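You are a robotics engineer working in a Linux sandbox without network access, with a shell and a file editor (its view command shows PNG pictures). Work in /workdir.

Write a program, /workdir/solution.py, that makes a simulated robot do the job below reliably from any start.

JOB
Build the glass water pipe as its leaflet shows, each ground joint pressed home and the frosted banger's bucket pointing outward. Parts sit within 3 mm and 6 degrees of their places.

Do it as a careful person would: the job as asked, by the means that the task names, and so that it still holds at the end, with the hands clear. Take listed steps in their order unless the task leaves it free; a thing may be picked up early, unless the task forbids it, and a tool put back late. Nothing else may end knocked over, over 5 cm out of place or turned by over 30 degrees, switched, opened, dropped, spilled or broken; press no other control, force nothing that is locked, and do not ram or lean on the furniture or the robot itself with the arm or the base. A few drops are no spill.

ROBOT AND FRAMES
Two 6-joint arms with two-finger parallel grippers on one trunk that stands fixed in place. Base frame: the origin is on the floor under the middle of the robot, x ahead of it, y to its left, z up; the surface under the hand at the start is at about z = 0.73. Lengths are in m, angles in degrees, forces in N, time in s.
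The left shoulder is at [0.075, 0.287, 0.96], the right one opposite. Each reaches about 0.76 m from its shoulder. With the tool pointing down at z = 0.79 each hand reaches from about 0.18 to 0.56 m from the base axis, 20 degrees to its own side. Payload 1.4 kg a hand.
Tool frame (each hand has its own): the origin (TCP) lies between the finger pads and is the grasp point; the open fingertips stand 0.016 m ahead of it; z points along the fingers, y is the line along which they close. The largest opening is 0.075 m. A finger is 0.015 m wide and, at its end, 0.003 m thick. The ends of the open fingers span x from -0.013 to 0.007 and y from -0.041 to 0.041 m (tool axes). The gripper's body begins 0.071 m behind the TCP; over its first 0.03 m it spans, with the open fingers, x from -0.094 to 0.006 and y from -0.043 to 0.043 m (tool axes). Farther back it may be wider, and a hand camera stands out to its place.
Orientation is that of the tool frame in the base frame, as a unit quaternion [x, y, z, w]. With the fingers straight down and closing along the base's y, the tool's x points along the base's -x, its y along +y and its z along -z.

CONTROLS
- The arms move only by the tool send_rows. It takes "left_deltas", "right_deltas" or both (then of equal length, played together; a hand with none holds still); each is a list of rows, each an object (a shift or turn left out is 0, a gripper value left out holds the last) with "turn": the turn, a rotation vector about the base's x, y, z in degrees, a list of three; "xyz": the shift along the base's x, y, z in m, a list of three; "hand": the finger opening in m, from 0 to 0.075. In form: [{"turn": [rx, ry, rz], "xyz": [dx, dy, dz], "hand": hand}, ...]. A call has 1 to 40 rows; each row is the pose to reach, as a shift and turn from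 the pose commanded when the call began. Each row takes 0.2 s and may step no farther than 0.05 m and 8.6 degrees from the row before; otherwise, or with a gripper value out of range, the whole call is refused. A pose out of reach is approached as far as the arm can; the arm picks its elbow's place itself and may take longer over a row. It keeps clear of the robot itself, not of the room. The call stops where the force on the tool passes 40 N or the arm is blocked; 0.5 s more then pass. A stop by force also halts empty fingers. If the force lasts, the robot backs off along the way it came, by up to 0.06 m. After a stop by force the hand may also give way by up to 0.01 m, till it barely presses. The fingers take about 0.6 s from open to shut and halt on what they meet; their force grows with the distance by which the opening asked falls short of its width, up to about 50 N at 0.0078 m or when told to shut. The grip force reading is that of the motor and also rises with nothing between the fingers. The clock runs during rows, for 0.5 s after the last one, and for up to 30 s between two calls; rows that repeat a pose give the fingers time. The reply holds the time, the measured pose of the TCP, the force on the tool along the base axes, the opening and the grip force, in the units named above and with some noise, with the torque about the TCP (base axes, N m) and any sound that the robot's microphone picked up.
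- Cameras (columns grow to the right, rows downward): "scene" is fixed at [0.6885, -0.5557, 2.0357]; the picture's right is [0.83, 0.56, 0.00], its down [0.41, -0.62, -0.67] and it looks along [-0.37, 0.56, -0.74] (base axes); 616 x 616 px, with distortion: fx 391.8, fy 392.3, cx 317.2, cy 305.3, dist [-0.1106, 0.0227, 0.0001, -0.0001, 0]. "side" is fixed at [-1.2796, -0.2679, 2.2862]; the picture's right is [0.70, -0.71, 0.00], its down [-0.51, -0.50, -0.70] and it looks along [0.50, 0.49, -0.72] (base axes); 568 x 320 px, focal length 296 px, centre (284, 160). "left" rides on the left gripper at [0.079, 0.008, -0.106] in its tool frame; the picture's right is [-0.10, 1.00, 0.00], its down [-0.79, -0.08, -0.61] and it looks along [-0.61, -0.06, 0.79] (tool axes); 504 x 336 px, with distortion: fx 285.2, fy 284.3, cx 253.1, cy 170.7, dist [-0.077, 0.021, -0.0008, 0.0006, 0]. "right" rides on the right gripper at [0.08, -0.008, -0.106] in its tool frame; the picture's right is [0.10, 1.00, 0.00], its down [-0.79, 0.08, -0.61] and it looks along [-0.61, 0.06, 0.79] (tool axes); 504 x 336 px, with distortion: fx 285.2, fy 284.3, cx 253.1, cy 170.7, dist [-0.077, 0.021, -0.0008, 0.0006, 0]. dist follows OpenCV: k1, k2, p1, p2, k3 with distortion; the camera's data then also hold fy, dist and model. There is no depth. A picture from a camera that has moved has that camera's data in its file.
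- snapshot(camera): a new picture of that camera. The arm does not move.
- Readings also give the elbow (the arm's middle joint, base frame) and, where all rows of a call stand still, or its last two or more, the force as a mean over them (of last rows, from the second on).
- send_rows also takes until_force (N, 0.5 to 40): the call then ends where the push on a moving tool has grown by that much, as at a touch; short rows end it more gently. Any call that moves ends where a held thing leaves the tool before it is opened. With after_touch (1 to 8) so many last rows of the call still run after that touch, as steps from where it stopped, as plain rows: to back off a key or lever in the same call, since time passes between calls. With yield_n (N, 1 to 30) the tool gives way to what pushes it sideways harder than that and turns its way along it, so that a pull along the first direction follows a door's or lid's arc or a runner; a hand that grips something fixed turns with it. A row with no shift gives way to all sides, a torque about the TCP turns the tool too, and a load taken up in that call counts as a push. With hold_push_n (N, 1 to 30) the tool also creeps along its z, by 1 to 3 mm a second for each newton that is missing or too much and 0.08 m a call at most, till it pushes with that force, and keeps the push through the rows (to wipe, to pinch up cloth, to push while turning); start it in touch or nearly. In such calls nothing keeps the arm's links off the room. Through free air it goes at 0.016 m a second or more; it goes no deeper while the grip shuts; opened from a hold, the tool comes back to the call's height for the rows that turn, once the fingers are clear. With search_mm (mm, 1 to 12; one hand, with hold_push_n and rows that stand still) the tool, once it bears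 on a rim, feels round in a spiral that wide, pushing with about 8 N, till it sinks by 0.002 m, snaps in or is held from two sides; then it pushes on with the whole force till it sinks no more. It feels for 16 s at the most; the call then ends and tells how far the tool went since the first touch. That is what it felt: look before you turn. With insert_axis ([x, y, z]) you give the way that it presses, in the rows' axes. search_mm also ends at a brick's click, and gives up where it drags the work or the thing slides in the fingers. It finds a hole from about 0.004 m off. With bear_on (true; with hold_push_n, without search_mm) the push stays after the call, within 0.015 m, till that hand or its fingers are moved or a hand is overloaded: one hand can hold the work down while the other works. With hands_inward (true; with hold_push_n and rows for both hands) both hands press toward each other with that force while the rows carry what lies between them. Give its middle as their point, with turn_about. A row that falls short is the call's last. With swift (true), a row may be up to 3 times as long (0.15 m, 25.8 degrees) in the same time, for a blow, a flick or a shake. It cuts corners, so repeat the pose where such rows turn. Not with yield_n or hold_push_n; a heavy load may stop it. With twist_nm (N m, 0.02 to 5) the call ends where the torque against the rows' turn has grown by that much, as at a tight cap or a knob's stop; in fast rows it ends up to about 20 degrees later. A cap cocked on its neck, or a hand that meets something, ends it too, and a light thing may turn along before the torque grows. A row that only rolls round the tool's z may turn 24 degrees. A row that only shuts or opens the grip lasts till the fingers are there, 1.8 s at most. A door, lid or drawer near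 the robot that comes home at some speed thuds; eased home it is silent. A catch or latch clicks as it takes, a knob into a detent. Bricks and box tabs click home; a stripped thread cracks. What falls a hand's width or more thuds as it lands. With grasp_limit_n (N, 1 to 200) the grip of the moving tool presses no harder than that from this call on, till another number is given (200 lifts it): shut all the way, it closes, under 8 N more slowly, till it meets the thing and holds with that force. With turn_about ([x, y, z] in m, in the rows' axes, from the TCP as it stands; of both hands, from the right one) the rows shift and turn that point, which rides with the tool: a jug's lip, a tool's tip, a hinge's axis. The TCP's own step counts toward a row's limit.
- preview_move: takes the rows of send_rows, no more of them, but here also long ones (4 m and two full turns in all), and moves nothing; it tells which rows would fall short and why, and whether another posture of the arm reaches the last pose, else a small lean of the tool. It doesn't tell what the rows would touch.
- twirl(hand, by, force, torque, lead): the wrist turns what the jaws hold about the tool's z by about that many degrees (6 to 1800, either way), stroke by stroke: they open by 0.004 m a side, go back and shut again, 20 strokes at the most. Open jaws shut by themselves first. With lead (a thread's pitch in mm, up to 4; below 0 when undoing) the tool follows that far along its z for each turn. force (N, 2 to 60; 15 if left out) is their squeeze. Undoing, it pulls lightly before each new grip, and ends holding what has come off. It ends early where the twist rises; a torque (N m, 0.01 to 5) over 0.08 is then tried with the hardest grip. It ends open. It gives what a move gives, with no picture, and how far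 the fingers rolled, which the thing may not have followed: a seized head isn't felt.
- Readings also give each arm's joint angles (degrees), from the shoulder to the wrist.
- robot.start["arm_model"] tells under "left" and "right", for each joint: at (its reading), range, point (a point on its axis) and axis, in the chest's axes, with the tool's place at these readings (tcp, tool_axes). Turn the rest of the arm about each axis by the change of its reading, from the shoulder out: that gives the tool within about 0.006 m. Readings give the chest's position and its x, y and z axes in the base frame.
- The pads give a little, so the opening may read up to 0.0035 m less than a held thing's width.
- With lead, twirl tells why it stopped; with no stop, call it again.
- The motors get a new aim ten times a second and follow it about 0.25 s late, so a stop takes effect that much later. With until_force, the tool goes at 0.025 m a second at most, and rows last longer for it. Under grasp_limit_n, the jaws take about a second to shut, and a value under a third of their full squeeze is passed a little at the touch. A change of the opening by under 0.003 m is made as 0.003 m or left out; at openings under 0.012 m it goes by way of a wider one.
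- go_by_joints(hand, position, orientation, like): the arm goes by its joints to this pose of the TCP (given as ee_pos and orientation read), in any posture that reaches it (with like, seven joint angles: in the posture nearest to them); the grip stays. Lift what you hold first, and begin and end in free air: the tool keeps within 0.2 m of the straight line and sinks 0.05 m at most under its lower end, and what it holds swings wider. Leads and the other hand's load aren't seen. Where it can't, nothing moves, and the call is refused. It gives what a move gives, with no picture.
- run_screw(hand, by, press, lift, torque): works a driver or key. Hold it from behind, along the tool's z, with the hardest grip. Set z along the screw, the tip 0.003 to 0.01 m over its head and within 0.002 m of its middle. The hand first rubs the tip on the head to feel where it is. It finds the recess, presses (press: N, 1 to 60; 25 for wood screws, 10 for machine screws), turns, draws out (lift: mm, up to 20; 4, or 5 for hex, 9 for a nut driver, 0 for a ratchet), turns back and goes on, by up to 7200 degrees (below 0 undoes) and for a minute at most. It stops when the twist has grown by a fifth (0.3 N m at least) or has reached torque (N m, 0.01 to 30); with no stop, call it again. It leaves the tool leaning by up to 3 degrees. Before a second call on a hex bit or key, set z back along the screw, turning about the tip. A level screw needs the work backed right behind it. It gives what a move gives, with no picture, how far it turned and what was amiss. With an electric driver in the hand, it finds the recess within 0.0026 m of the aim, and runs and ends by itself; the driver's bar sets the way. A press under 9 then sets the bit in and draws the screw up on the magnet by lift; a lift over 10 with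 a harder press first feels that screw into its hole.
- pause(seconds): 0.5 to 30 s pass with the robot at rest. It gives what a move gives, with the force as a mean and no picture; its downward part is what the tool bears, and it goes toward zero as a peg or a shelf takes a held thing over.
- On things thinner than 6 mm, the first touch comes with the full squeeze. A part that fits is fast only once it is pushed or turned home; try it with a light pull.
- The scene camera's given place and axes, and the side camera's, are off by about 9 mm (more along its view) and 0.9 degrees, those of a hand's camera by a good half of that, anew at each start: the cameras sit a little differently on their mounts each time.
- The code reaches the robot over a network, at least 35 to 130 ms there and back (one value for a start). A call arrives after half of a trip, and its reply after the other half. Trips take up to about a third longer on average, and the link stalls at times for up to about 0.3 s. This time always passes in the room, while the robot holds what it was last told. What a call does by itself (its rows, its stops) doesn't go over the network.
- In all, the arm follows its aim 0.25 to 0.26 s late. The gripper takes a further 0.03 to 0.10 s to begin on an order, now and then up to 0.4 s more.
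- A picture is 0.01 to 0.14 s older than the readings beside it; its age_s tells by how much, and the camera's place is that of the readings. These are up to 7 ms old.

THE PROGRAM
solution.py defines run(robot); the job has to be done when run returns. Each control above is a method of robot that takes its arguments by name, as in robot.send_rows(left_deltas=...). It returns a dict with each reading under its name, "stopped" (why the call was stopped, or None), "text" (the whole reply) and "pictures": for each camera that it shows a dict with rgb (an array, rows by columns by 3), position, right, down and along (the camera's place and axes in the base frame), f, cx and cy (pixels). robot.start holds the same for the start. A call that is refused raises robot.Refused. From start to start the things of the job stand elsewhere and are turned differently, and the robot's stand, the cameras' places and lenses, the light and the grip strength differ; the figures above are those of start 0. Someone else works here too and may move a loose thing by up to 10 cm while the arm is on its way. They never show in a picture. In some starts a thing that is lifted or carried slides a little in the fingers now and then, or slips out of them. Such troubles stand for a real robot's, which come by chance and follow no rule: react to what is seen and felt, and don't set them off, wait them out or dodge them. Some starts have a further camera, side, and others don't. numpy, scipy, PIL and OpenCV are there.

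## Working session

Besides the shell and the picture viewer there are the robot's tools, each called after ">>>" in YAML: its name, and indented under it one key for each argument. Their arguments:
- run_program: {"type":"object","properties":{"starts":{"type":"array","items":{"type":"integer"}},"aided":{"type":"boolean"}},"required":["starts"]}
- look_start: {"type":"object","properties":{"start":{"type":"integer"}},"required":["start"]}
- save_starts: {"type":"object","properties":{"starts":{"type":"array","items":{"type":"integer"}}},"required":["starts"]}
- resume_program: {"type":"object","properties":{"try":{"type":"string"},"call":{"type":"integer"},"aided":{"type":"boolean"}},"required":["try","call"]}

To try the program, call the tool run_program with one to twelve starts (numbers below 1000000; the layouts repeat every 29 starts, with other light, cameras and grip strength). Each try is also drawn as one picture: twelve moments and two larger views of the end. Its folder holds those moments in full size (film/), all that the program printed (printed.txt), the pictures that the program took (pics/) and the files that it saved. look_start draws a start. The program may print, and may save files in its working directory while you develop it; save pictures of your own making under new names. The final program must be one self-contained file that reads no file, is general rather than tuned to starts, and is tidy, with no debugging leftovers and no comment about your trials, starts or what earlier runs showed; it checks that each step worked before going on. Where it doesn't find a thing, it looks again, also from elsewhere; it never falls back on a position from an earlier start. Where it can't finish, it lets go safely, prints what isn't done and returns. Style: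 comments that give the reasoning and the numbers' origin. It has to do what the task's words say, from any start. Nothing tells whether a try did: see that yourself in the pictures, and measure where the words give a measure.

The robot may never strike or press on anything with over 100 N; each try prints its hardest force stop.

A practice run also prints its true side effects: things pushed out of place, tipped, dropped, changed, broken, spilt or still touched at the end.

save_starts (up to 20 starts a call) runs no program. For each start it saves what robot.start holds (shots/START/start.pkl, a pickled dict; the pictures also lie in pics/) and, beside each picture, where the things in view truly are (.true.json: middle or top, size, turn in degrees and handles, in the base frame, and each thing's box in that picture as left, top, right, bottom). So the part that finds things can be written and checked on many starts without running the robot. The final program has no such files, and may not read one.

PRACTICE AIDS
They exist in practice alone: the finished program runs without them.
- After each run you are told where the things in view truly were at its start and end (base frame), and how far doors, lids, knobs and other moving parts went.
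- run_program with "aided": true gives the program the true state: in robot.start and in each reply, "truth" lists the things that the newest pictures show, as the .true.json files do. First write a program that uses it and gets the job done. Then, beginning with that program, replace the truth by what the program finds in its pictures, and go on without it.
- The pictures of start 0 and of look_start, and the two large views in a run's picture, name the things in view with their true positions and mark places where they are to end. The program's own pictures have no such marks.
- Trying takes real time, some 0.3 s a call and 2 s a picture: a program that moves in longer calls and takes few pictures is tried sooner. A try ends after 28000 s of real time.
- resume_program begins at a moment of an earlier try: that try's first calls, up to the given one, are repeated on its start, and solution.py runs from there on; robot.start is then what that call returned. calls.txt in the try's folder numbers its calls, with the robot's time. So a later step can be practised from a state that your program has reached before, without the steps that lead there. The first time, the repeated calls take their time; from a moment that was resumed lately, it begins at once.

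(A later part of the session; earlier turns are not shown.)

>>> run_program:
  starts: [1451,1455,1457,1461,1463,1464,1465,1472,1473,1476,1478,1450]
  aided: true

```text
start 1451: the program ran to its end; ended at 1113 s after 715 calls; force stops 0; side effects: none; picture: runs/021_start1451/film.png
truly, at the start (base frame, m): honeycomb diffuser middle [0.432, 0.266, 0.757], turned -78.0 degrees; honeycomb diffuser middle [0.438, -0.287, 0.757], turned -89.0 degrees; banger liner middle [0.436, -0.151, 0.752], turned -89.0 degrees; bubble cap middle [0.437, -0.219, 0.771], turned -89.0 degrees; bowl lid middle [0.417, 0.332, 0.764], turned -78.0 degrees; long downstem middle [0.574, 0.22, 0.74], turned -96.0 degrees; reclaim catcher middle [0.56, -0.149, 0.771], turned -89.0 degrees; blue chamber middle [0.562, -0.285, 0.778], turned -89.0 degrees; small ash catcher middle [0.436, 0.501, 0.748], turned 168.0 degrees; frosted banger middle [0.498, -0.175, 0.765], turned -89.0 degrees; short downstem middle [0.492, 0.279, 0.766], turned -78.0 degrees; green chamber middle [0.525, 0.424, 0.778], turned -78.0 degrees; round bowl middle [0.389, 0.447, 0.742], turned 43.0 degrees; straight mouthpiece middle [0.561, -0.217, 0.787], turned -89.0 degrees; first bamboo rack middle [0.478, 0.345, 0.744], turned -78.0 degrees; second bamboo rack middle [0.499, -0.218, 0.744], turned -89.0 degrees
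truly, at the end (base frame, m): banger liner middle [0.5, -0.053, 0.881], turned -88.0 degrees; bubble cap middle [0.5, -0.053, 0.911], turned -85.0 degrees; bowl lid middle [0.499, 0.15, 0.95], turned -91.0 degrees; long downstem middle [0.499, 0.15, 0.793], turned 160.0 degrees; reclaim catcher middle [0.499, -0.01, 0.821], turned -58.0 degrees; blue chamber middle [0.499, 0.07, 0.835], turned -57.0 degrees; small ash catcher middle [0.499, 0.15, 0.852], turned 93.0 degrees; frosted banger middle [0.499, -0.034, 0.861], turned -89.0 degrees; short downstem middle [0.499, 0.15, 0.884], turned -98.0 degrees; green chamber middle [0.499, 0.07, 0.895], turned -112.0 degrees; round bowl middle [0.499, 0.15, 0.92], turned -106.0 degrees; straight mouthpiece middle [0.499, 0.07, 0.964], turned -50.0 degrees; first bamboo rack middle [0.488, 0.34, 0.744], turned -79.0 degrees; second bamboo rack middle [0.498, -0.218, 0.744], turned -89.0 degrees
715 left [] clock 1113 cpu 121 real 2278 pics 224

start 1455: the program ran to its end; ended at 1039 s after 679 calls; force stops 0; side effects: none; picture: runs/021_start1455/film.png
truly, at the start (base frame, m): honeycomb diffuser middle [0.43, 0.271, 0.757], turned -90.0 degrees; honeycomb diffuser middle [0.417, -0.271, 0.757], turned -95.0 degrees; banger liner middle [0.428, -0.136, 0.752], turned -95.0 degrees; bubble cap middle [0.422, -0.204, 0.771], turned -95.0 degrees; bowl lid middle [0.43, 0.339, 0.764], turned -90.0 degrees; long downstem middle [0.568, 0.223, 0.74], turned -113.0 degrees; reclaim catcher middle [0.552, -0.146, 0.771], turned -95.0 degrees; blue chamber middle [0.54, -0.282, 0.778], turned -95.0 degrees; small ash catcher middle [0.554, 0.34, 0.777], turned -90.0 degrees; frosted banger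 middle [0.494, -0.111, 0.764], turned -67.0 degrees; short downstem middle [0.326, 0.462, 0.741], turned -28.0 degrees; green chamber middle [0.553, 0.408, 0.778], turned -90.0 degrees; round bowl middle [0.492, 0.34, 0.762], turned -89.0 degrees; straight mouthpiece middle [0.546, -0.214, 0.787], turned -95.0 degrees; first bamboo rack middle [0.492, 0.34, 0.744], turned -90.0 degrees; pipe base middle [0.498, 0.07, 0.772], turned -90.0 degrees
truly, at the end (base frame, m): banger liner middle [0.499, -0.052, 0.881], turned -94.0 degrees; bubble cap middle [0.499, -0.052, 0.911], turned -81.0 degrees; bowl lid middle [0.5, 0.15, 0.95], turned -118.0 degrees; long downstem middle [0.499, 0.151, 0.793], turned -114.0 degrees; reclaim catcher middle [0.499, -0.009, 0.821], turned -63.0 degrees; blue chamber middle [0.499, 0.071, 0.835], turned -59.0 degrees; small ash catcher middle [0.499, 0.151, 0.852], turned -100.0 degrees; frosted banger middle [0.499, -0.034, 0.861], turned -90.0 degrees; short downstem middle [0.499, 0.151, 0.884], turned 163.0 degrees; green chamber middle [0.499, 0.071, 0.895], turned -127.0 degrees; round bowl middle [0.499, 0.151, 0.92], turned -115.0 degrees; straight mouthpiece middle [0.499, 0.071, 0.964], turned -56.0 degrees; first bamboo rack middle [0.492, 0.34, 0.744], turned -90.0 degrees; second bamboo rack middle [0.484, -0.209, 0.744], turned -95.0 degrees
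679 left [] clock 1038 cpu 167 real 2035 pics 219

start 1457: the program ran to its end; ended at 981 s after 667 calls; force stops 0; side effects: none; picture: runs/021_start1457/film.png
truly, at the start (base frame, m): honeycomb diffuser middle [0.34, 0.21, 0.757], turned -92.0 degrees; honeycomb diffuser middle [0.405, -0.369, 0.757], turned -79.0 degrees; banger liner middle [0.38, -0.235, 0.752], turned -79.0 degrees; bubble cap middle [0.393, -0.302, 0.771], turned -79.0 degrees; bowl lid middle [0.343, 0.278, 0.764], turned -92.0 degrees; long downstem middle [0.383, 0.126, 0.74], turned 76.0 degrees; reclaim catcher middle [0.502, -0.213, 0.771], turned -79.0 degrees; blue chamber middle [0.527, -0.346, 0.778], turned -79.0 degrees; small ash catcher middle [0.467, 0.273, 0.777], turned -92.0 degrees; frosted banger middle [0.446, -0.248, 0.765], turned -79.0 degrees; short downstem middle [0.452, 0.119, 0.74], turned -10.0 degrees; green chamber middle [0.469, 0.341, 0.778], turned -92.0 degrees; round bowl middle [0.405, 0.276, 0.762], turned -92.0 degrees; straight mouthpiece middle [0.514, -0.279, 0.787], turned -79.0 degrees; second bamboo rack middle [0.454, -0.291, 0.744], turned -79.0 degrees; pipe base middle [0.448, -0.03, 0.772], turned -90.0 degrees
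truly, at the end (base frame, m): banger liner middle [0.447, -0.153, 0.881], turned -58.0 degrees; bubble cap middle [0.448, -0.153, 0.911], turned -61.0 degrees; bowl lid middle [0.449, 0.049, 0.95], turned -70.0 degrees; long downstem middle [0.449, 0.05, 0.793], turned -107.0 degrees; reclaim catcher middle [0.448, -0.11, 0.821], turned -60.0 degrees; blue chamber middle [0.449, -0.03, 0.835], turned -9.0 degrees; small ash catcher middle [0.449, 0.05, 0.852], turned -111.0 degrees; frosted banger middle [0.448, -0.134, 0.861], turned -91.0 degrees; short downstem middle [0.449, 0.05, 0.884], turned 152.0 degrees; green chamber middle [0.449, -0.03, 0.895], turned -135.0 degrees; round bowl middle [0.449, 0.05, 0.92], turned -126.0 degrees; straight mouthpiece middle [0.449, -0.03, 0.964], turned -42.0 degrees; first bamboo rack middle [0.405, 0.276, 0.744], turned -92.0 degrees; second bamboo rack middle [0.453, -0.291, 0.744], turned -79.0 degrees
667 left [] clock 981 cpu 117 real 1929 pics 215

start 1461: the program ran to its end; ended at 923 s after 661 calls; force stops 0; side effects: none; picture: runs/021_start1461/film.png
truly, at the start (base frame, m): honeycomb diffuser middle [0.313, 0.193, 0.757], turned -87.0 degrees; honeycomb diffuser middle [0.342, -0.309, 0.757], turned -88.0 degrees; banger liner middle [0.337, -0.173, 0.752], turned -88.0 degrees; bubble cap middle [0.339, -0.241, 0.771], turned -88.0 degrees; bowl lid middle [0.309, 0.26, 0.764], turned -87.0 degrees; long downstem middle [0.294, 0.367, 0.77], turned 159.0 degrees; reclaim catcher middle [0.461, -0.168, 0.771], turned -88.0 degrees; blue chamber middle [0.466, -0.304, 0.778], turned -88.0 degrees; small ash catcher middle [0.433, 0.267, 0.777], turned -87.0 degrees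; frosted banger middle [0.4, -0.195, 0.765], turned -88.0 degrees; short downstem middle [0.377, 0.44, 0.741], turned 14.0 degrees; green chamber middle [0.429, 0.335, 0.778], turned -87.0 degrees; round bowl middle [0.371, 0.264, 0.762], turned -87.0 degrees; straight mouthpiece middle [0.463, -0.236, 0.787], turned -88.0 degrees; pipe base middle [0.398, 0.02, 0.772], turned -90.0 degrees; second bamboo rack middle [0.401, -0.238, 0.744], turned -88.0 degrees
truly, at the end (base frame, m): banger liner middle [0.399, -0.104, 0.881], turned -58.0 degrees; bubble cap middle [0.4, -0.103, 0.911], turned -68.0 degrees; bowl lid middle [0.399, 0.1, 0.95], turned -19.0 degrees; long downstem middle [0.398, 0.1, 0.793], turned 118.0 degrees; reclaim catcher middle [0.398, -0.06, 0.821], turned -40.0 degrees; blue chamber middle [0.398, 0.02, 0.835], turned 0.0 degrees; small ash catcher middle [0.398, 0.1, 0.852], turned -106.0 degrees; frosted banger middle [0.398, -0.084, 0.861], turned -90.0 degrees; short downstem middle [0.398, 0.1, 0.884], turned -97.0 degrees; green chamber middle [0.398, 0.02, 0.895], turned -127.0 degrees; round bowl middle [0.398, 0.1, 0.92], turned -111.0 degrees; straight mouthpiece middle [0.398, 0.02, 0.964], turned -58.0 degrees; first bamboo rack middle [0.371, 0.264, 0.744], turned -87.0 degrees; second bamboo rack middle [0.401, -0.238, 0.744], turned -88.0 degrees; teal t-shirt middle [0.601, -0.531, 0.774], its own corners (two of the hem, then the upper outer ends) [[0.593, -0.438, 0.733], [0.62, -0.542, 0.732], [0.472, -0.451, 0.742], [0.66, -0.463, 0.731]], the middle of its top edge [0.569, -0.642, 0.734], 12% lying open
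661 left [] clock 923 cpu 121 real 1892 pics 212

start 1463: the program ran to its end; ended at 1514 s after 848 calls; force stops 0; side effects: pipe base tipped; picture: runs/021_start1463/film.png
truly, at the start (base frame, m): honeycomb diffuser middle [0.382, 0.332, 0.757], turned -76.0 degrees; honeycomb diffuser middle [0.448, -0.242, 0.757], turned -81.0 degrees; banger liner middle [0.426, -0.108, 0.752], turned -81.0 degrees; bubble cap middle [0.437, -0.175, 0.771], turned -81.0 degrees; bowl lid middle [0.366, 0.398, 0.764], turned -76.0 degrees; long downstem middle [0.515, 0.321, 0.77], turned -93.0 degrees; reclaim catcher middle [0.548, -0.088, 0.771], turned -81.0 degrees; blue chamber middle [0.571, -0.222, 0.778], turned -81.0 degrees; small ash catcher middle [0.487, 0.427, 0.777], turned -76.0 degrees; frosted banger middle [0.491, -0.122, 0.765], turned -81.0 degrees; short downstem middle [0.443, 0.347, 0.766], turned -76.0 degrees; green chamber middle [0.47, 0.493, 0.778], turned -76.0 degrees; round bowl middle [0.426, 0.413, 0.762], turned -76.0 degrees; straight mouthpiece middle [0.56, -0.155, 0.787], turned -81.0 degrees; pipe base middle [0.498, 0.12, 0.772], turned -90.0 degrees; first bamboo rack middle [0.426, 0.413, 0.744], turned -76.0 degrees
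truly, at the end (base frame, m): banger liner middle [0.395, -0.231, 0.784], turned -143.0 degrees; bubble cap middle [0.341, 0.112, 0.75], turned -66.0 degrees; bowl lid middle [0.366, 0.398, 0.764], turned -76.0 degrees; long downstem middle [0.502, -0.034, 0.781], turned -145.0 degrees; reclaim catcher middle [0.39, -0.151, 0.782], turned -141.0 degrees; blue chamber middle [0.463, -0.115, 0.783], turned -142.0 degrees; small ash catcher middle [0.537, -0.081, 0.784], turned -144.0 degrees; frosted banger middle [0.394, -0.198, 0.784], turned -144.0 degrees; short downstem middle [0.557, -0.107, 0.786], turned -144.0 degrees; green chamber middle [0.499, -0.163, 0.786], turned -145.0 degrees; round bowl middle [0.396, 0.118, 0.742], turned 2.0 degrees; straight mouthpiece middle [0.56, -0.159, 0.787], turned -83.0 degrees; first bamboo rack middle [0.426, 0.413, 0.744], turned -76.0 degrees; second bamboo rack middle [0.499, -0.171, 0.744], turned -79.0 degrees
561 bubble cap: the arm was stopped on its way
625 round bowl: base not found
664 bubble cap: base not found
722 round bowl: base not found
780 bubble cap: base not found
829 round bowl: base not found
846 ABORT
848 left ['bubble cap', 'round bowl', 'bowl lid', 'straight mouthpiece'] clock 1514 cpu 377 real 2837 pics 301

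start 1464: the program ran to its end; ended at 887 s after 619 calls; force stops 0; side effects: none; picture: runs/021_start1464/film.png
truly, at the start (base frame, m): honeycomb diffuser middle [0.283, 0.155, 0.757], turned -79.0 degrees; honeycomb diffuser middle [0.32, -0.383, 0.757], turned -91.0 degrees; banger liner middle [0.323, -0.247, 0.752], turned -91.0 degrees; bubble cap middle [0.322, -0.315, 0.771], turned -91.0 degrees; bowl lid middle [0.27, 0.222, 0.764], turned -79.0 degrees; long downstem middle [0.405, 0.179, 0.774], turned -79.0 degrees; reclaim catcher middle [0.519, -0.207, 0.745], turned -60.0 degrees; blue chamber middle [0.444, -0.386, 0.778], turned -91.0 degrees; small ash catcher middle [0.392, 0.245, 0.777], turned -79.0 degrees; frosted banger middle [0.399, -0.219, 0.764], turned -96.0 degrees; short downstem middle [0.344, 0.167, 0.766], turned -79.0 degrees; green chamber middle [0.379, 0.312, 0.778], turned -79.0 degrees; round bowl middle [0.331, 0.234, 0.762], turned -79.0 degrees; straight mouthpiece middle [0.446, -0.318, 0.787], turned -91.0 degrees; second bamboo rack middle [0.384, -0.316, 0.744], turned -91.0 degrees; pipe base middle [0.398, -0.03, 0.772], turned -90.0 degrees
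truly, at the end (base frame, m): banger liner middle [0.397, -0.153, 0.881], turned -76.0 degrees; bubble cap middle [0.397, -0.153, 0.911], turned 8.0 degrees; bowl lid middle [0.399, 0.05, 0.95], turned -107.0 degrees; long downstem middle [0.398, 0.05, 0.793], turned -92.0 degrees; reclaim catcher middle [0.398, -0.11, 0.821], turned 145.0 degrees; blue chamber middle [0.398, -0.03, 0.835], turned -68.0 degrees; small ash catcher middle [0.398, 0.05, 0.852], turned -109.0 degrees; frosted banger middle [0.398, -0.135, 0.861], turned -91.0 degrees; short downstem middle [0.398, 0.05, 0.884], turned -81.0 degrees; green chamber middle [0.398, -0.03, 0.895], turned -122.0 degrees; round bowl middle [0.398, 0.05, 0.92], turned -95.0 degrees; straight mouthpiece middle [0.398, -0.03, 0.964], turned -47.0 degrees; second bamboo rack middle [0.384, -0.316, 0.744], turned -91.0 degrees; first bamboo rack middle [0.331, 0.234, 0.744], turned -79.0 degrees; teal t-shirt middle [0.601, -0.582, 0.774], its own corners (two of the hem, then the upper outer ends) [[0.593, -0.488, 0.733], [0.62, -0.592, 0.732], [0.472, -0.501, 0.742], [0.66, -0.513, 0.731]], the middle of its top edge [0.569, -0.692, 0.734], 12% lying open
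619 left [] clock 887 cpu 124 real 1904 pics 205

start 1465: the program ran to its end; ended at 1126 s after 780 calls; force stops 0; side effects: none; picture: runs/021_start1465/film.png
truly, at the start (base frame, m): honeycomb diffuser middle [0.443, 0.238, 0.757], turned -90.0 degrees; honeycomb diffuser middle [0.421, -0.267, 0.757], turned -98.0 degrees; banger liner middle [0.376, -0.079, 0.743], turned -143.0 degrees; bubble cap middle [0.431, -0.2, 0.771], turned -98.0 degrees; long downstem middle [0.347, 0.229, 0.74], turned -159.0 degrees; reclaim catcher middle [0.366, -0.134, 0.745], turned 91.0 degrees; blue chamber middle [0.543, -0.285, 0.778], turned -98.0 degrees; small ash catcher middle [0.567, 0.306, 0.777], turned -90.0 degrees; frosted banger middle [0.498, -0.166, 0.765], turned -98.0 degrees; short downstem middle [0.505, 0.238, 0.766], turned -90.0 degrees; green chamber middle [0.567, 0.374, 0.778], turned -90.0 degrees; round bowl middle [0.505, 0.306, 0.762], turned -90.0 degrees; straight mouthpiece middle [0.553, -0.218, 0.787], turned -98.0 degrees; first bamboo rack middle [0.505, 0.306, 0.744], turned -90.0 degrees; second bamboo rack middle [0.492, -0.209, 0.744], turned -98.0 degrees
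truly, at the end (base frame, m): banger liner middle [0.501, -0.053, 0.881], turned 142.0 degrees; bubble cap middle [0.501, -0.052, 0.911], turned -78.0 degrees; bowl lid middle [0.499, 0.151, 0.95], turned -116.0 degrees; long downstem middle [0.5, 0.151, 0.793], turned -131.0 degrees; reclaim catcher middle [0.499, -0.009, 0.821], turned -127.0 degrees; blue chamber middle [0.5, 0.071, 0.835], turned -57.0 degrees; small ash catcher middle [0.5, 0.151, 0.852], turned -111.0 degrees; frosted banger middle [0.5, -0.034, 0.861], turned -89.0 degrees; short downstem middle [0.5, 0.151, 0.884], turned -96.0 degrees; green chamber middle [0.5, 0.071, 0.895], turned -130.0 degrees; round bowl middle [0.5, 0.151, 0.92], turned -112.0 degrees; straight mouthpiece middle [0.5, 0.071, 0.964], turned -67.0 degrees; first bamboo rack middle [0.505, 0.306, 0.744], turned -90.0 degrees; second bamboo rack middle [0.492, -0.209, 0.744], turned -98.0 degrees
337 frosted banger: it does not go down into its socket
780 left [] clock 1125 cpu 154 real 2289 pics 253

start 1472: the program ran to its end; ended at 898 s after 616 calls; force stops 0; side effects: none; picture: runs/021_start1472/film.png
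truly, at the start (base frame, m): honeycomb diffuser middle [0.427, 0.229, 0.757], turned -87.0 degrees; honeycomb diffuser middle [0.458, -0.322, 0.757], turned -75.0 degrees; banger liner middle [0.421, -0.191, 0.752], turned -75.0 degrees; bubble cap middle [0.44, -0.257, 0.771], turned -75.0 degrees; bowl lid middle [0.423, 0.297, 0.764], turned -87.0 degrees; long downstem middle [0.413, 0.405, 0.77], turned 23.0 degrees; reclaim catcher middle [0.541, -0.158, 0.771], turned -75.0 degrees; blue chamber middle [0.577, -0.289, 0.778], turned -75.0 degrees; small ash catcher middle [0.547, 0.304, 0.777], turned -87.0 degrees; frosted banger middle [0.488, -0.199, 0.765], turned -75.0 degrees; short downstem middle [0.496, 0.166, 0.741], turned -164.0 degrees; green chamber middle [0.543, 0.372, 0.778], turned -87.0 degrees; round bowl middle [0.485, 0.301, 0.762], turned -87.0 degrees; straight mouthpiece middle [0.559, -0.224, 0.787], turned -75.0 degrees; first bamboo rack middle [0.485, 0.301, 0.744], turned -87.0 degrees; second bamboo rack middle [0.499, -0.24, 0.744], turned -75.0 degrees
truly, at the end (base frame, m): banger liner middle [0.475, -0.118, 0.881], turned -49.0 degrees; bubble cap middle [0.476, -0.118, 0.911], turned -60.0 degrees; bowl lid middle [0.477, 0.086, 0.95], turned -112.0 degrees; long downstem middle [0.477, 0.086, 0.793], turned -19.0 degrees; reclaim catcher middle [0.475, -0.074, 0.821], turned -55.0 degrees; blue chamber middle [0.476, 0.006, 0.835], turned 13.0 degrees; small ash catcher middle [0.477, 0.086, 0.852], turned -109.0 degrees; frosted banger middle [0.475, -0.099, 0.861], turned -91.0 degrees; short downstem middle [0.477, 0.086, 0.884], turned -156.0 degrees; green chamber middle [0.476, 0.006, 0.895], turned -122.0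 degrees; round bowl middle [0.477, 0.086, 0.92], turned -114.0 degrees; straight mouthpiece middle [0.476, 0.006, 0.964], turned -50.0 degrees; first bamboo rack middle [0.485, 0.3, 0.744], turned -87.0 degrees; second bamboo rack middle [0.499, -0.24, 0.744], turned -74.0 degrees
178 frosted banger: the arm was stopped on its way
616 left [] clock 897 cpu 114 real 1934 pics 200

start 1473: the program ran to its end; ended at 908 s after 646 calls; force stops 0; side effects: none; picture: runs/021_start1473/film.png
truly, at the start (base frame, m): honeycomb diffuser middle [0.382, 0.188, 0.757], turned -90.0 degrees; honeycomb diffuser middle [0.366, -0.373, 0.757], turned -90.0 degrees; banger liner middle [0.366, -0.237, 0.752], turned -90.0 degrees; bubble cap middle [0.366, -0.305, 0.771], turned -90.0 degrees; bowl lid middle [0.382, 0.256, 0.764], turned -90.0 degrees; long downstem middle [0.506, 0.188, 0.774], turned -90.0 degrees; reclaim catcher middle [0.31, -0.092, 0.745], turned 160.0 degrees; blue chamber middle [0.49, -0.373, 0.778], turned -90.0 degrees; small ash catcher middle [0.506, 0.256, 0.777], turned -90.0 degrees; frosted banger middle [0.428, -0.262, 0.765], turned -90.0 degrees; short downstem middle [0.284, 0.104, 0.741], turned 158.0 degrees; green chamber middle [0.505, 0.324, 0.778], turned -90.0 degrees; round bowl middle [0.268, 0.3, 0.742], turned 168.0 degrees; straight mouthpiece middle [0.49, -0.305, 0.787], turned -90.0 degrees; pipe base middle [0.448, -0.03, 0.772], turned -90.0 degrees; first bamboo rack middle [0.444, 0.256, 0.744], turned -90.0 degrees
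truly, at the end (base frame, m): banger liner middle [0.448, -0.154, 0.881], turned -76.0 degrees; bubble cap middle [0.448, -0.154, 0.911], turned -75.0 degrees; bowl lid middle [0.449, 0.05, 0.95], turned -115.0 degrees; long downstem middle [0.449, 0.05, 0.793], turned -110.0 degrees; reclaim catcher middle [0.448, -0.11, 0.821], turned -159.0 degrees; blue chamber middle [0.448, -0.03, 0.835], turned -57.0 degrees; small ash catcher middle [0.449, 0.05, 0.852], turned -109.0 degrees; frosted banger middle [0.447, -0.134, 0.861], turned -91.0 degrees; short downstem middle [0.449, 0.05, 0.884], turned -144.0 degrees; green chamber middle [0.448, -0.03, 0.895], turned -132.0 degrees; round bowl middle [0.449, 0.05, 0.92], turned 176.0 degrees; straight mouthpiece middle [0.448, -0.03, 0.964], turned -59.0 degrees; second bamboo rack middle [0.428, -0.305, 0.744], turned -90.0 degrees; first bamboo rack middle [0.444, 0.256, 0.744], turned -90.0 degrees
646 left [] clock 908 cpu 108 real 1869 pics 208

start 1476: the program ran to its end; ended at 1087 s after 764 calls; force stops 0; side effects: none; picture: runs/021_start1476/film.png
truly, at the start (base frame, m): honeycomb diffuser middle [0.416, 0.327, 0.757], turned -90.0 degrees; honeycomb diffuser middle [0.416, -0.223, 0.757], turned -90.0 degrees; banger liner middle [0.416, -0.087, 0.752], turned -90.0 degrees; bubble cap middle [0.416, -0.155, 0.771], turned -90.0 degrees; bowl lid middle [0.416, 0.395, 0.764], turned -90.0 degrees; long downstem middle [0.353, 0.268, 0.74], turned 123.0 degrees; reclaim catcher middle [0.54, -0.087, 0.771], turned -90.0 degrees; blue chamber middle [0.54, -0.223, 0.778], turned -90.0 degrees; small ash catcher middle [0.54, 0.395, 0.777], turned -90.0 degrees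; frosted banger middle [0.478, -0.111, 0.765], turned -90.0 degrees; short downstem middle [0.323, 0.521, 0.741], turned -148.0 degrees; green chamber middle [0.54, 0.463, 0.778], turned -90.0 degrees; round bowl middle [0.478, 0.395, 0.762], turned -90.0 degrees; straight mouthpiece middle [0.54, -0.155, 0.787], turned -90.0 degrees; pipe base middle [0.498, 0.12, 0.772], turned -90.0 degrees; first bamboo rack middle [0.478, 0.395, 0.744], turned -90.0 degrees
truly, at the end (base frame, m): banger liner middle [0.499, -0.003, 0.881], turned -79.0 degrees; bubble cap middle [0.499, -0.002, 0.911], turned -68.0 degrees; bowl lid middle [0.501, 0.201, 0.95], turned -121.0 degrees; long downstem middle [0.5, 0.201, 0.793], turned -168.0 degrees; reclaim catcher middle [0.499, 0.041, 0.821], turned -55.0 degrees; blue chamber middle [0.499, 0.121, 0.835], turned -46.0 degrees; small ash catcher middle [0.5, 0.201, 0.852], turned -118.0 degrees; frosted banger middle [0.498, 0.016, 0.861], turned -90.0 degrees; short downstem middle [0.5, 0.201, 0.884], turned -127.0 degrees; green chamber middle [0.499, 0.121, 0.895], turned -123.0 degrees; round bowl middle [0.5, 0.201, 0.92], turned -106.0 degrees; straight mouthpiece middle [0.499, 0.121, 0.964], turned -74.0 degrees; first bamboo rack middle [0.478, 0.395, 0.744], turned -90.0 degrees; second bamboo rack middle [0.478, -0.155, 0.744], turned -90.0 degrees
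764 left [] clock 1087 cpu 124 real 2168 pics 249

start 1478: the program ran to its end; ended at 1052 s after 698 calls; force stops 0; side effects: none; picture: runs/021_start1478/film.png
truly, at the start (base frame, m): honeycomb diffuser middle [0.407, 0.22, 0.74], turned -74.0 degrees; honeycomb diffuser middle [0.427, -0.275, 0.757], turned -93.0 degrees; banger liner middle [0.434, -0.139, 0.752], turned -93.0 degrees; bubble cap middle [0.43, -0.207, 0.771], turned -93.0 degrees; bowl lid middle [0.457, 0.357, 0.764], turned -86.0 degrees; reclaim catcher middle [0.558, -0.145, 0.771], turned -93.0 degrees; blue chamber middle [0.551, -0.281, 0.778], turned -93.0 degrees; small ash catcher middle [0.381, 0.418, 0.769], turned -82.0 degrees; frosted banger middle [0.494, -0.167, 0.765], turned -93.0 degrees; short downstem middle [0.523, 0.293, 0.766], turned -86.0 degrees; green chamber middle [0.576, 0.433, 0.778], turned -86.0 degrees; round bowl middle [0.519, 0.361, 0.762], turned -86.0 degrees; straight mouthpiece middle [0.554, -0.213, 0.787], turned -93.0 degrees; first bamboo rack middle [0.519, 0.361, 0.744], turned -86.0 degrees; second bamboo rack middle [0.492, -0.21, 0.744], turned -93.0 degrees
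truly, at the end (base frame, m): banger liner middle [0.498, -0.051, 0.881], turned -92.0 degrees; bubble cap middle [0.498, -0.051, 0.911], turned -81.0 degrees; bowl lid middle [0.502, 0.153, 0.95], turned -102.0 degrees; long downstem middle [0.501, 0.153, 0.793], turned -115.0 degrees; reclaim catcher middle [0.498, -0.007, 0.821], turned -52.0 degrees; blue chamber middle [0.5, 0.073, 0.835], turned -49.0 degrees; small ash catcher middle [0.501, 0.153, 0.852], turned -120.0 degrees; frosted banger middle [0.498, -0.032, 0.861], turned -92.0 degrees; short downstem middle [0.501, 0.153, 0.884], turned -96.0 degrees; green chamber middle [0.5, 0.073, 0.895], turned -136.0 degrees; round bowl middle [0.501, 0.153, 0.92], turned -118.0 degrees; straight mouthpiece middle [0.5, 0.073, 0.964], turned -62.0 degrees; first bamboo rack middle [0.519, 0.361, 0.744], turned -86.0 degrees; second bamboo rack middle [0.492, -0.21, 0.744], turned -93.0 degrees
25 first diffuser: something is in the hand's way
698 left [] clock 1052 cpu 137 real 2059 pics 217

start 1450: the program ran to its end; ended at 851 s after 609 calls; force stops 0; side effects: none; picture: runs/021_start1450/film.png
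truly, at the start (base frame, m): honeycomb diffuser middle [0.343, 0.215, 0.757], turned -92.0 degrees; honeycomb diffuser middle [0.359, -0.321, 0.757], turned -103.0 degrees; banger liner middle [0.389, -0.188, 0.752], turned -103.0 degrees; bubble cap middle [0.374, -0.255, 0.771], turned -103.0 degrees; bowl lid middle [0.345, 0.283, 0.764], turned -92.0 degrees; long downstem middle [0.467, 0.212, 0.774], turned -92.0 degrees; reclaim catcher middle [0.499, -0.147, 0.745], turned -15.0 degrees; blue chamber middle [0.479, -0.349, 0.778], turned -103.0 degrees; small ash catcher middle [0.469, 0.28, 0.777], turned -92.0 degrees; frosted banger middle [0.444, -0.226, 0.765], turned -103.0 degrees; short downstem middle [0.405, 0.214, 0.766], turned -92.0 degrees; green chamber middle [0.471, 0.348, 0.778], turned -92.0 degrees; round bowl middle [0.407, 0.282, 0.762], turned -92.0 degrees; straight mouthpiece middle [0.495, -0.282, 0.787], turned -103.0 degrees; first bamboo rack middle [0.407, 0.282, 0.744], turned -92.0 degrees; pipe base middle [0.448, 0.02, 0.772], turned -90.0 degrees
truly, at the end (base frame, m): banger liner middle [0.448, -0.104, 0.881], turned -81.0 degrees; bubble cap middle [0.448, -0.103, 0.911], turned -90.0 degrees; bowl lid middle [0.448, 0.1, 0.95], turned -107.0 degrees; long downstem middle [0.448, 0.1, 0.793], turned -100.0 degrees; reclaim catcher middle [0.448, -0.06, 0.821], turned -112.0 degrees; blue chamber middle [0.448, 0.02, 0.835], turned -51.0 degrees; small ash catcher middle [0.448, 0.1, 0.852], turned -120.0 degrees; frosted banger middle [0.448, -0.085, 0.861], turned -91.0 degrees; short downstem middle [0.448, 0.1, 0.884], turned -92.0 degrees; green chamber middle [0.448, 0.02, 0.895], turned -138.0 degrees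; round bowl middle [0.448, 0.1, 0.92], turned -116.0 degrees; straight mouthpiece middle [0.448, 0.02, 0.964], turned -71.0 degrees; first bamboo rack middle [0.407, 0.282, 0.744], turned -92.0 degrees; second bamboo rack middle [0.434, -0.269, 0.744], turned -103.0 degrees; teal t-shirt middle [0.651, -0.531, 0.774], its own corners (two of the hem, then the upper outer ends) [[0.643, -0.438, 0.733], [0.67, -0.542, 0.732], [0.522, -0.451, 0.742], [0.71, -0.463, 0.731]], the middle of its top edge [0.619, -0.642, 0.734], 12% lying open
609 left [] clock 850 cpu 106 real 1880 pics 200
```

```bash
cd /workdir; awk '$1>=505 && $1<=580' runs/021_start1463/log.txt | cut -c1-230; echo; awk '$1>=150 && $1<=215' runs/021_start1472/log.txt | cut -c1-230
```

```text
 508  662.0     look l+r 0.4s ag 0.83 err/small ash catcher[0.0 0.0 0.2] tilt true 0 est 0.1 left [1.0 -0.0 9.8] pag 0.84 inhand [7.3 -0.2 29.9]
 508  662.0   press_home short downstem
 509  663.9       play l 4 F [ 3.1 -0.7  0.6] op 22.4 
 511  666.8       play l 4 F [ 2.5 -0.6  4.2] op 22.4 
 512  669.1       play l 9 F [-0.3 -0.3  5.2] op 22.4 
 513  671.5       play l 9 F [ 1.5 -0.2 10.4] op 22.4 
 514  673.8       play l 9 F [-0.4  0.2 13.2] op 22.1 heard: snap
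 519  679.3     look l+r 0.4s ag 0.92 err/small ash catcher[-0.0 -0.1 0.2] tilt true 0 est 0.1 left [0.0 0.0 -0.5] pag 0.88
 519  679.3     confirm banger liner True 0.65
 520  685.5 ===== green chamber on left rack
 520  685.5   plan 2.0s left seat merit 4.81 grip [-0.0 0.0 43.7] w 48+18 tilt 0->0 pick yaw 18 pitch 15 put yaw -18 pitch 14
 520  685.5   take green chamber
 522  691.7     look l 0.2s ag 0.95 err/left rack[0.1 -0.8 0.3] tilt true 0 est 0.3
 526  695.0     look l 0.1s ag 0.97 err/left rack[0.1 -0.8 0.2] tilt true 0 est 0.3
 527  697.3       play l 5 F [0.1 0.2 0.3] op 47.8 
 528  698.8   present green chamber
 530  703.8     look l 0.2s ag 0.90 err/blue chamber[0.6 -0.6 -0.8] tilt true 0 est 1.6 left [-1.8 -2.3 65.2] pag 0.92 inhand [3.3 -0.1 3.1]
 531  708.8   enter green chamber
 533  708.8     look l+r 0.3s ag 0.82 err/blue chamber[0.3 -0.4 -0.7] tilt true 0 est 1.5 left [-1.5 -2.5 65.1] pag 0.90 inhand [3.2 -0.1 3.2]
 536  710.2     look l+r 0.3s ag 0.79 err/blue chamber[-0.5 -1.1 -0.3] tilt true 1 est 0.5 left [-0.2 -1.2 47.6] pag 0.91 inhand [3.1 -0.1 3.3]
 541  713.1     look l+r 0.3s ag 0.80 err/blue chamber[0.0 -1.4 0.0] tilt true 2 est 0.3 left [0.8 0.4 30.3] pag 0.90 inhand [3.0 -0.1 3.3]
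 546  717.1     look l+r 0.3s ag 0.76 err/blue chamber[0.3 -0.5 0.1] tilt true 2 est 0.3 left [0.8 0.5 10.2] pag 0.93 inhand [3.3 -0.1 3.1]
 546  717.1   press_home green chamber
 548  720.6       play l 5 F [ 3.3 -2.   2.2] op 47.8 
 549  722.2       play l 5 F [ 2.6 -1.6  4.6] op 47.8 
 550  724.5       play l 9 F [-1.1  0.3  4.9] op 47.8 
 551  726.9       play l 9 F [-2.1  0.5  8.6] op 47.8 
 552  729.2       play l 9 F [-1.4  0.7 12.8] op 47.8 heard: snap
 557  734.5     look l+r 0.4s ag 0.86 err/blue chamber[-0.2 0.0 -0.3] tilt true 0 est 0.1 left [0.2 -0.1 0.3] pag 0.90
 558  739.7 ===== bubble cap on right rack
 558  739.7   plan 1.0s left seat merit 3.82 grip [-3.6 5.2 47.0] w 12+18 tilt 0->0 pick yaw -46 pitch 34 put yaw -32 pitch 34
 558  739.7   take bubble cap
 559  743.2       route left -0.7
 561  749.9       play l 18 F [ 0.1 -0.1 -0. ] op 29.9 
 561  749.9 PRINT bubble cap: the arm was stopped on its way
 561  749.9   recover bubble cap
 562  755.5 ===== round bowl on left rack
 562  755.5   plan 0.9s left seat merit 4.94 grip [-0.0 0.0 47.0] w 32+18 tilt 0->0 pick yaw 12 pitch 15 put yaw -17 pitch 14
 562  755.5   take round bowl
 564  758.6     look l 0.1s ag 0.92 err/left rack[-0.0 -0.1 0.3] tilt true 0 est 0.0
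 568  762.1     look l 0.1s ag 0.87 err/left rack[-0.0 -0.1 0.3] tilt true 0 est 0.1
 570  765.2       play l 5 F [-0.4  0.3  0.3] op 30.9 
 571  766.7   present round bowl
 573  770.1     look l 0.2s ag 0.92 err/short downstem[-58.5 307.6 98.7] tilt true 0 est 1.3 left [1.8 -0.1 42.3] pag 0.00 inhand [5.4 -0.6 21.5]
 573  770.1     confirm base False 0.02
 575  774.9   examine base
 577  778.9     look r 0.1s
 577  778.9   find base False 0.1s 
 579  781.4     look r 0.1s
 579  781.4   find base False 0.1s 
 579  781.4   -> examine False
 579  781.4   survey 

 151  222.4     look l+r 0.4s ag 0.89 err/base[0.8 0.2 0.1] tilt true 1 est 1.4 left [-0.3 -0.3 62.6] pag 0.92 inhand [2.7 0.1 7.3]
 154  225.7       settle True [0.4 0.9 3.5]
 156  225.7     look l+r 0.4s ag 0.91 err/base[1.0 0.2 0.3] tilt true 2 est 0.7 left [-0.4 -1.5 25.4] pag 0.94 inhand [2.7 0.1 7.2]
 163  231.7     look l+r 0.4s ag 0.89 err/base[0.2 -0.4 -0.6] tilt true 1 est 0.6 left [0.2 1.5 9.2] pag 0.90 inhand [2.5 0.1 7.3]
 163  231.7   press_home blue chamber
 164  233.6       play r 4 F [-2.7 -1.9 -0.6] op 48.1 
 165  235.2       play r 5 F [-0.  -0.1  3. ] op 48.1 
 166  236.7       play r 5 F [1.6 1.1 4.3] op 48.1 
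 167  239.7       play r 12 F [-3.5 -2.8  6. ] op 48.1 
 168  242.6       play r 12 F [-1.2 -1.  10.2] op 48.1 
 169  245.6       play r 12 F [-0.8 -1.1 15.1] op 48.1 heard: snap
 174  251.9     look l+r 0.4s ag 0.96 err/base[0.3 0.2 -0.1] tilt true 0 est 0.4 left [-0.0 -0.1 0.5] pag 0.94
 175  255.6 ===== frosted banger on right rack
 175  255.6   plan 6.9s right seat merit 4.15 grip [-0.0 -16.0 44.8] w 11+18 tilt 0->0 pick yaw 105 pitch 14 put yaw 89 pitch 15
 175  255.6   take frosted banger
 176  264.9       route right -1.0
 178  269.3       play r 19 F [ 0.   0.  -0.1] op 28.1 
 178  269.3 PRINT frosted banger: the arm was stopped on its way
 178  269.3   recover frosted banger
 179  273.1 ===== small ash catcher on left rack
 179  273.1   plan 2.1s left seat merit 4.93 grip [0.0 0.0 77.0] w 25+18 tilt 0->0 pick yaw 5 pitch 14 put yaw -17 pitch 14
 179  273.1   take small ash catcher
 182  280.3     look l 0.1s ag 0.93 err/left rack[0.2 -0.7 0.0] tilt true 0 est 0.3
 185  282.6     look l 0.1s ag 0.95 err/left rack[0.2 -0.7 0.0] tilt true 0 est 0.3
 186  284.8       play l 5 F [ 0.2 -0.  -0. ] op 25.8 
 187  286.4   present small ash catcher
 189  289.9     look l 0.2s ag 0.89 err/long downstem[21.2 14.5 0.3] tilt true 1 est 0.4 left [-0.3 -0.8 37.1] pag 0.00 inhand [9.7 -0.2 36.4]
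 189  289.9     confirm base True 0.95
 190  295.7   enter small ash catcher
 192  295.7     look l+r 0.4s ag 0.78 err[-0.9 1.3 0.5] tilt true 1 est 0.4 inhand [9.7 -0.3 36.5]
 196  298.2     look l+r 0.4s ag 0.76 err/long downstem[-0.1 -0.1 0.5] tilt true 1 est 0.3 left [1.3 -0.0 29.8] pag 0.88 inhand [10.0 -0.3 36.5]
 203  304.4     look l+r 0.4s ag 0.69 err/long downstem[0.0 -0.3 0.4] tilt true 1 est 0.0 left [-0.1 -0.8 8.9] pag 0.66 inhand [10.1 -0.3 36.3]
 203  304.4     confirm small ash catcher True 0.69
 203  304.4   press_home small ash catcher
 205  308.4       play l 5 F [ 0.8 -0.4  3.6] op 25.8 
 206  310.8       play l 9 F [ 1.7 -0.7  6.1] op 25.8 
 207  313.1       play l 9 F [ 0.3 -0.1  9.6] op 25.8 
 208  315.5       play l 9 F [-0.4  0.3 12.3] op 25.8 heard: snap
 213  320.8     look l+r 0.4s ag 0.81 err/long downstem[-0.3 0.2 -0.4] tilt true 0 est 0.5 left [-0.0 -0.1 0.4] pag 0.81
 214  326.6 ===== frosted banger on right rack
 214  326.6   plan 6.6s right seat merit 3.73 grip [-0.0 -16.0 44.8] w 11+18 tilt 0->0 pick yaw 105 pitch 14 put yaw 89 pitch 15
 214  326.6   take frosted banger
```

View /workdir/runs/021_start1463/film.png

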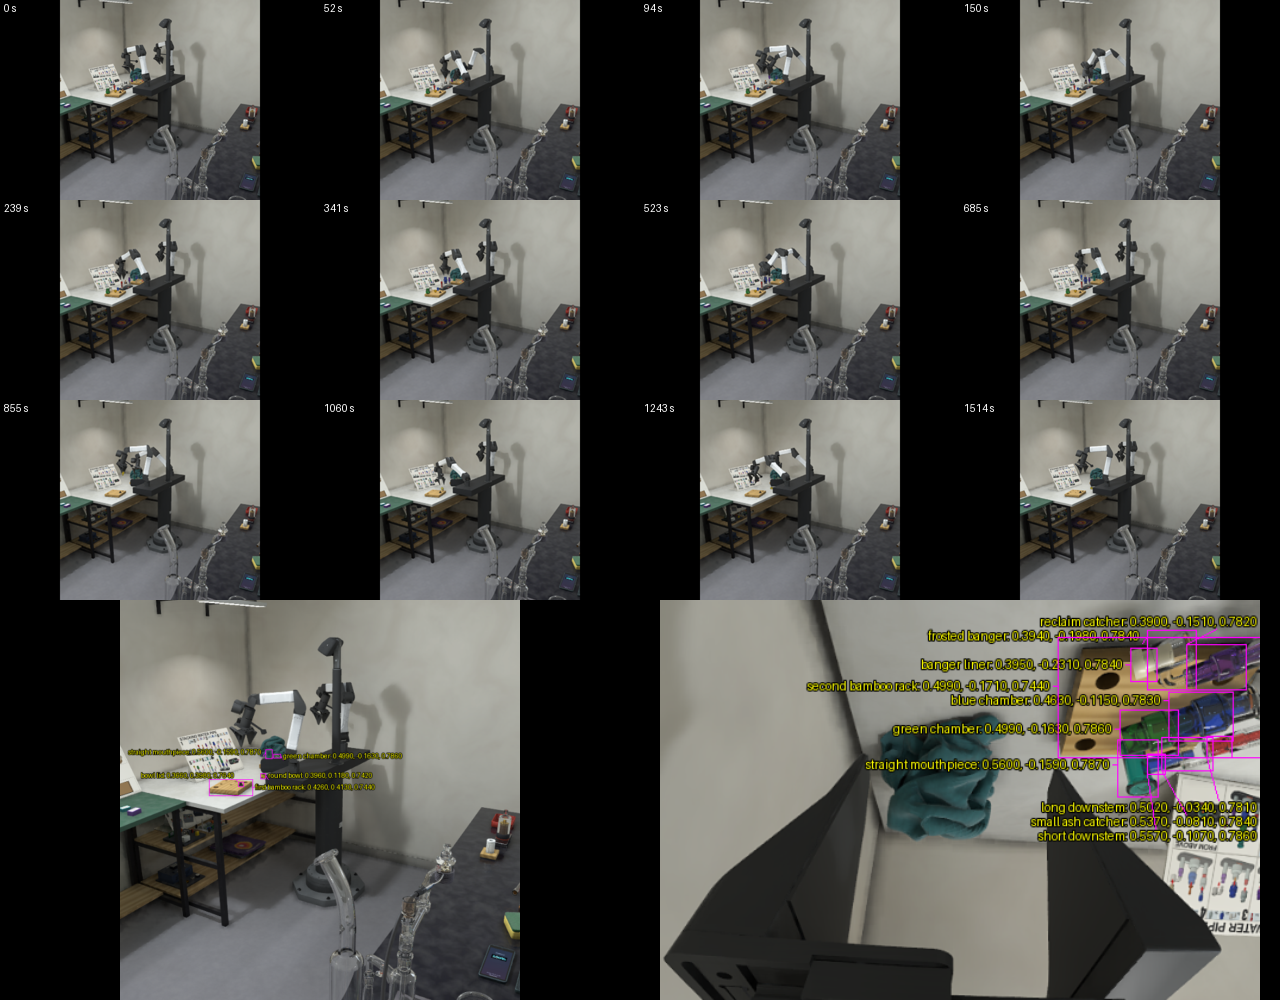

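```bash
cd /workdir; cat t_route.py; cat calls.py; python3 calls.py runs/021_start1463 553 562 | cut -c1-260; python3 calls.py runs/021_start1472 170 179 | cut -c1-260; grep -h "route" runs/021_*/log.txt | awk '{print $3,$4,$5}' | sort | uniq -c | sort -k4 -n | head -70
```

```text
"""t_route.py run n part : plan and route from the state before call n"""
from devload import *
R=load(sys.argv[1]);rec=R['rec'];w=World();n=int(sys.argv[2]);restore(w,rec[n-1]['before'] if n<=len(rec) else R['end']);P=Planner(w)
if os.environ.get("PARK"):
    for a in w.arms.values(): a.set_read(PARK[a.side])
p=w.bodies[sys.argv[3]]
def why(arm,pose,op):
    out={'all':P.room(arm,pose[None],op)[0],'no other arm':P.room(arm,pose[None],op,sweep=())[0]}
    for b in w.known_bodies():
        r=P.room(arm,pose[None],op,ignore=[b])[0]
        if r>out['all']+1e-4: out['without '+b.name]=r
    return {k:round(float(v)*1e3,1) for k,v in out.items()},'margin %.1f'%(joint_margin(arm.reading_at(pose))/DEG)
print({a.name:np.round(a.pose[:3,3],3) for a in w.arms.values()},p.name,np.round(p.centre,3),getattr(p.parent,'name',None))
if isinstance(p.parent,Arm):
    arm=p.parent;print('here',why(arm,arm.pose,arm.opening));g=eval(sys.argv[4]);print('goal',why(arm,g,arm.opening),P.route(arm,g,arm.opening,-.002) is not None)
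else:
    m=P.next_move(p,SPARE,0) or P.next_move(p,LEAST_SPARE,0);arm=m.arm;g=backed_off(p.pose@m.grip);op=max(arm.opening,m.width+m.spare)
    print(arm.name,m.merit,m.to_seat,'op',op,'here',why(arm,arm.pose,op),'goal',np.round(g[:3,3],3),why(arm,g,op),why(arm,g,m.width+m.spare),[P.route(arm,g,op,-.002) is not None for _ in range(4)])
from devload import *
R=load(sys.argv[1]);a,b=int(sys.argv[2]),int(sys.argv[3]);w=World()
for e in R['rec']:
    if a<=e['n']<=b and e['call']!='snapshot':
        k=e['args'];side='left' if 'left_deltas' in k else 'right';rows=k.get(side+'_deltas',[]);r=e['r']
        sd=1 if side=='left' else -1;aim=forward(sd,e['aim'][side])[0]
        q=np.array(r[side+'_joint angles'])
        print(e['n'],side[0],len(rows),'last',np.round(np.array(rows[-1]['xyz'])*1e3,1),np.round(rows[-1]['turn'],1),'from',np.round(aim[:3,3]*1e3),'got',np.round(np.array(r[side+'_ee_pos'])*1e3,1),'q',q,brief(r)[:200])
      1 route right -1.0
      1 route left -0.7
      1 route right -0.6
      1 route left -0.3
      1 route right -0.1
     30 route left None
     58 route right None
      2 route right 0.7
      1 route left 1.2
      2 route right 1.2
      1 route left 2.5
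      1 route left 3.5
      1 route right 3.7Traceback (most recent call last):
  File "/workdir/calls.py", line 2, in <module>
    R=load(sys.argv[1]);a,b=int(sys.argv[2]),int(sys.argv[3]);w=World()
  File "/workdir/devload.py", line 9, in load
    return pickle.load(open(p,'rb'))
                       ~~~~^^^^^^^^
FileNotFoundError: [Errno 2] No such file or directory: '/workdir/runs/runs/021_start1463/rec.pkl'
Traceback (most recent call last):
  File "/workdir/calls.py", line 2, in <module>
    R=load(sys.argv[1]);a,b=int(sys.argv[2]),int(sys.argv[3]);w=World()
  File "/workdir/devload.py", line 9, in load
    return pickle.load(open(p,'rb'))
                       ~~~~^^^^^^^^
FileNotFoundError: [Errno 2] No such file or directory: '/workdir/runs/runs/021_start1472/rec.pkl'
```

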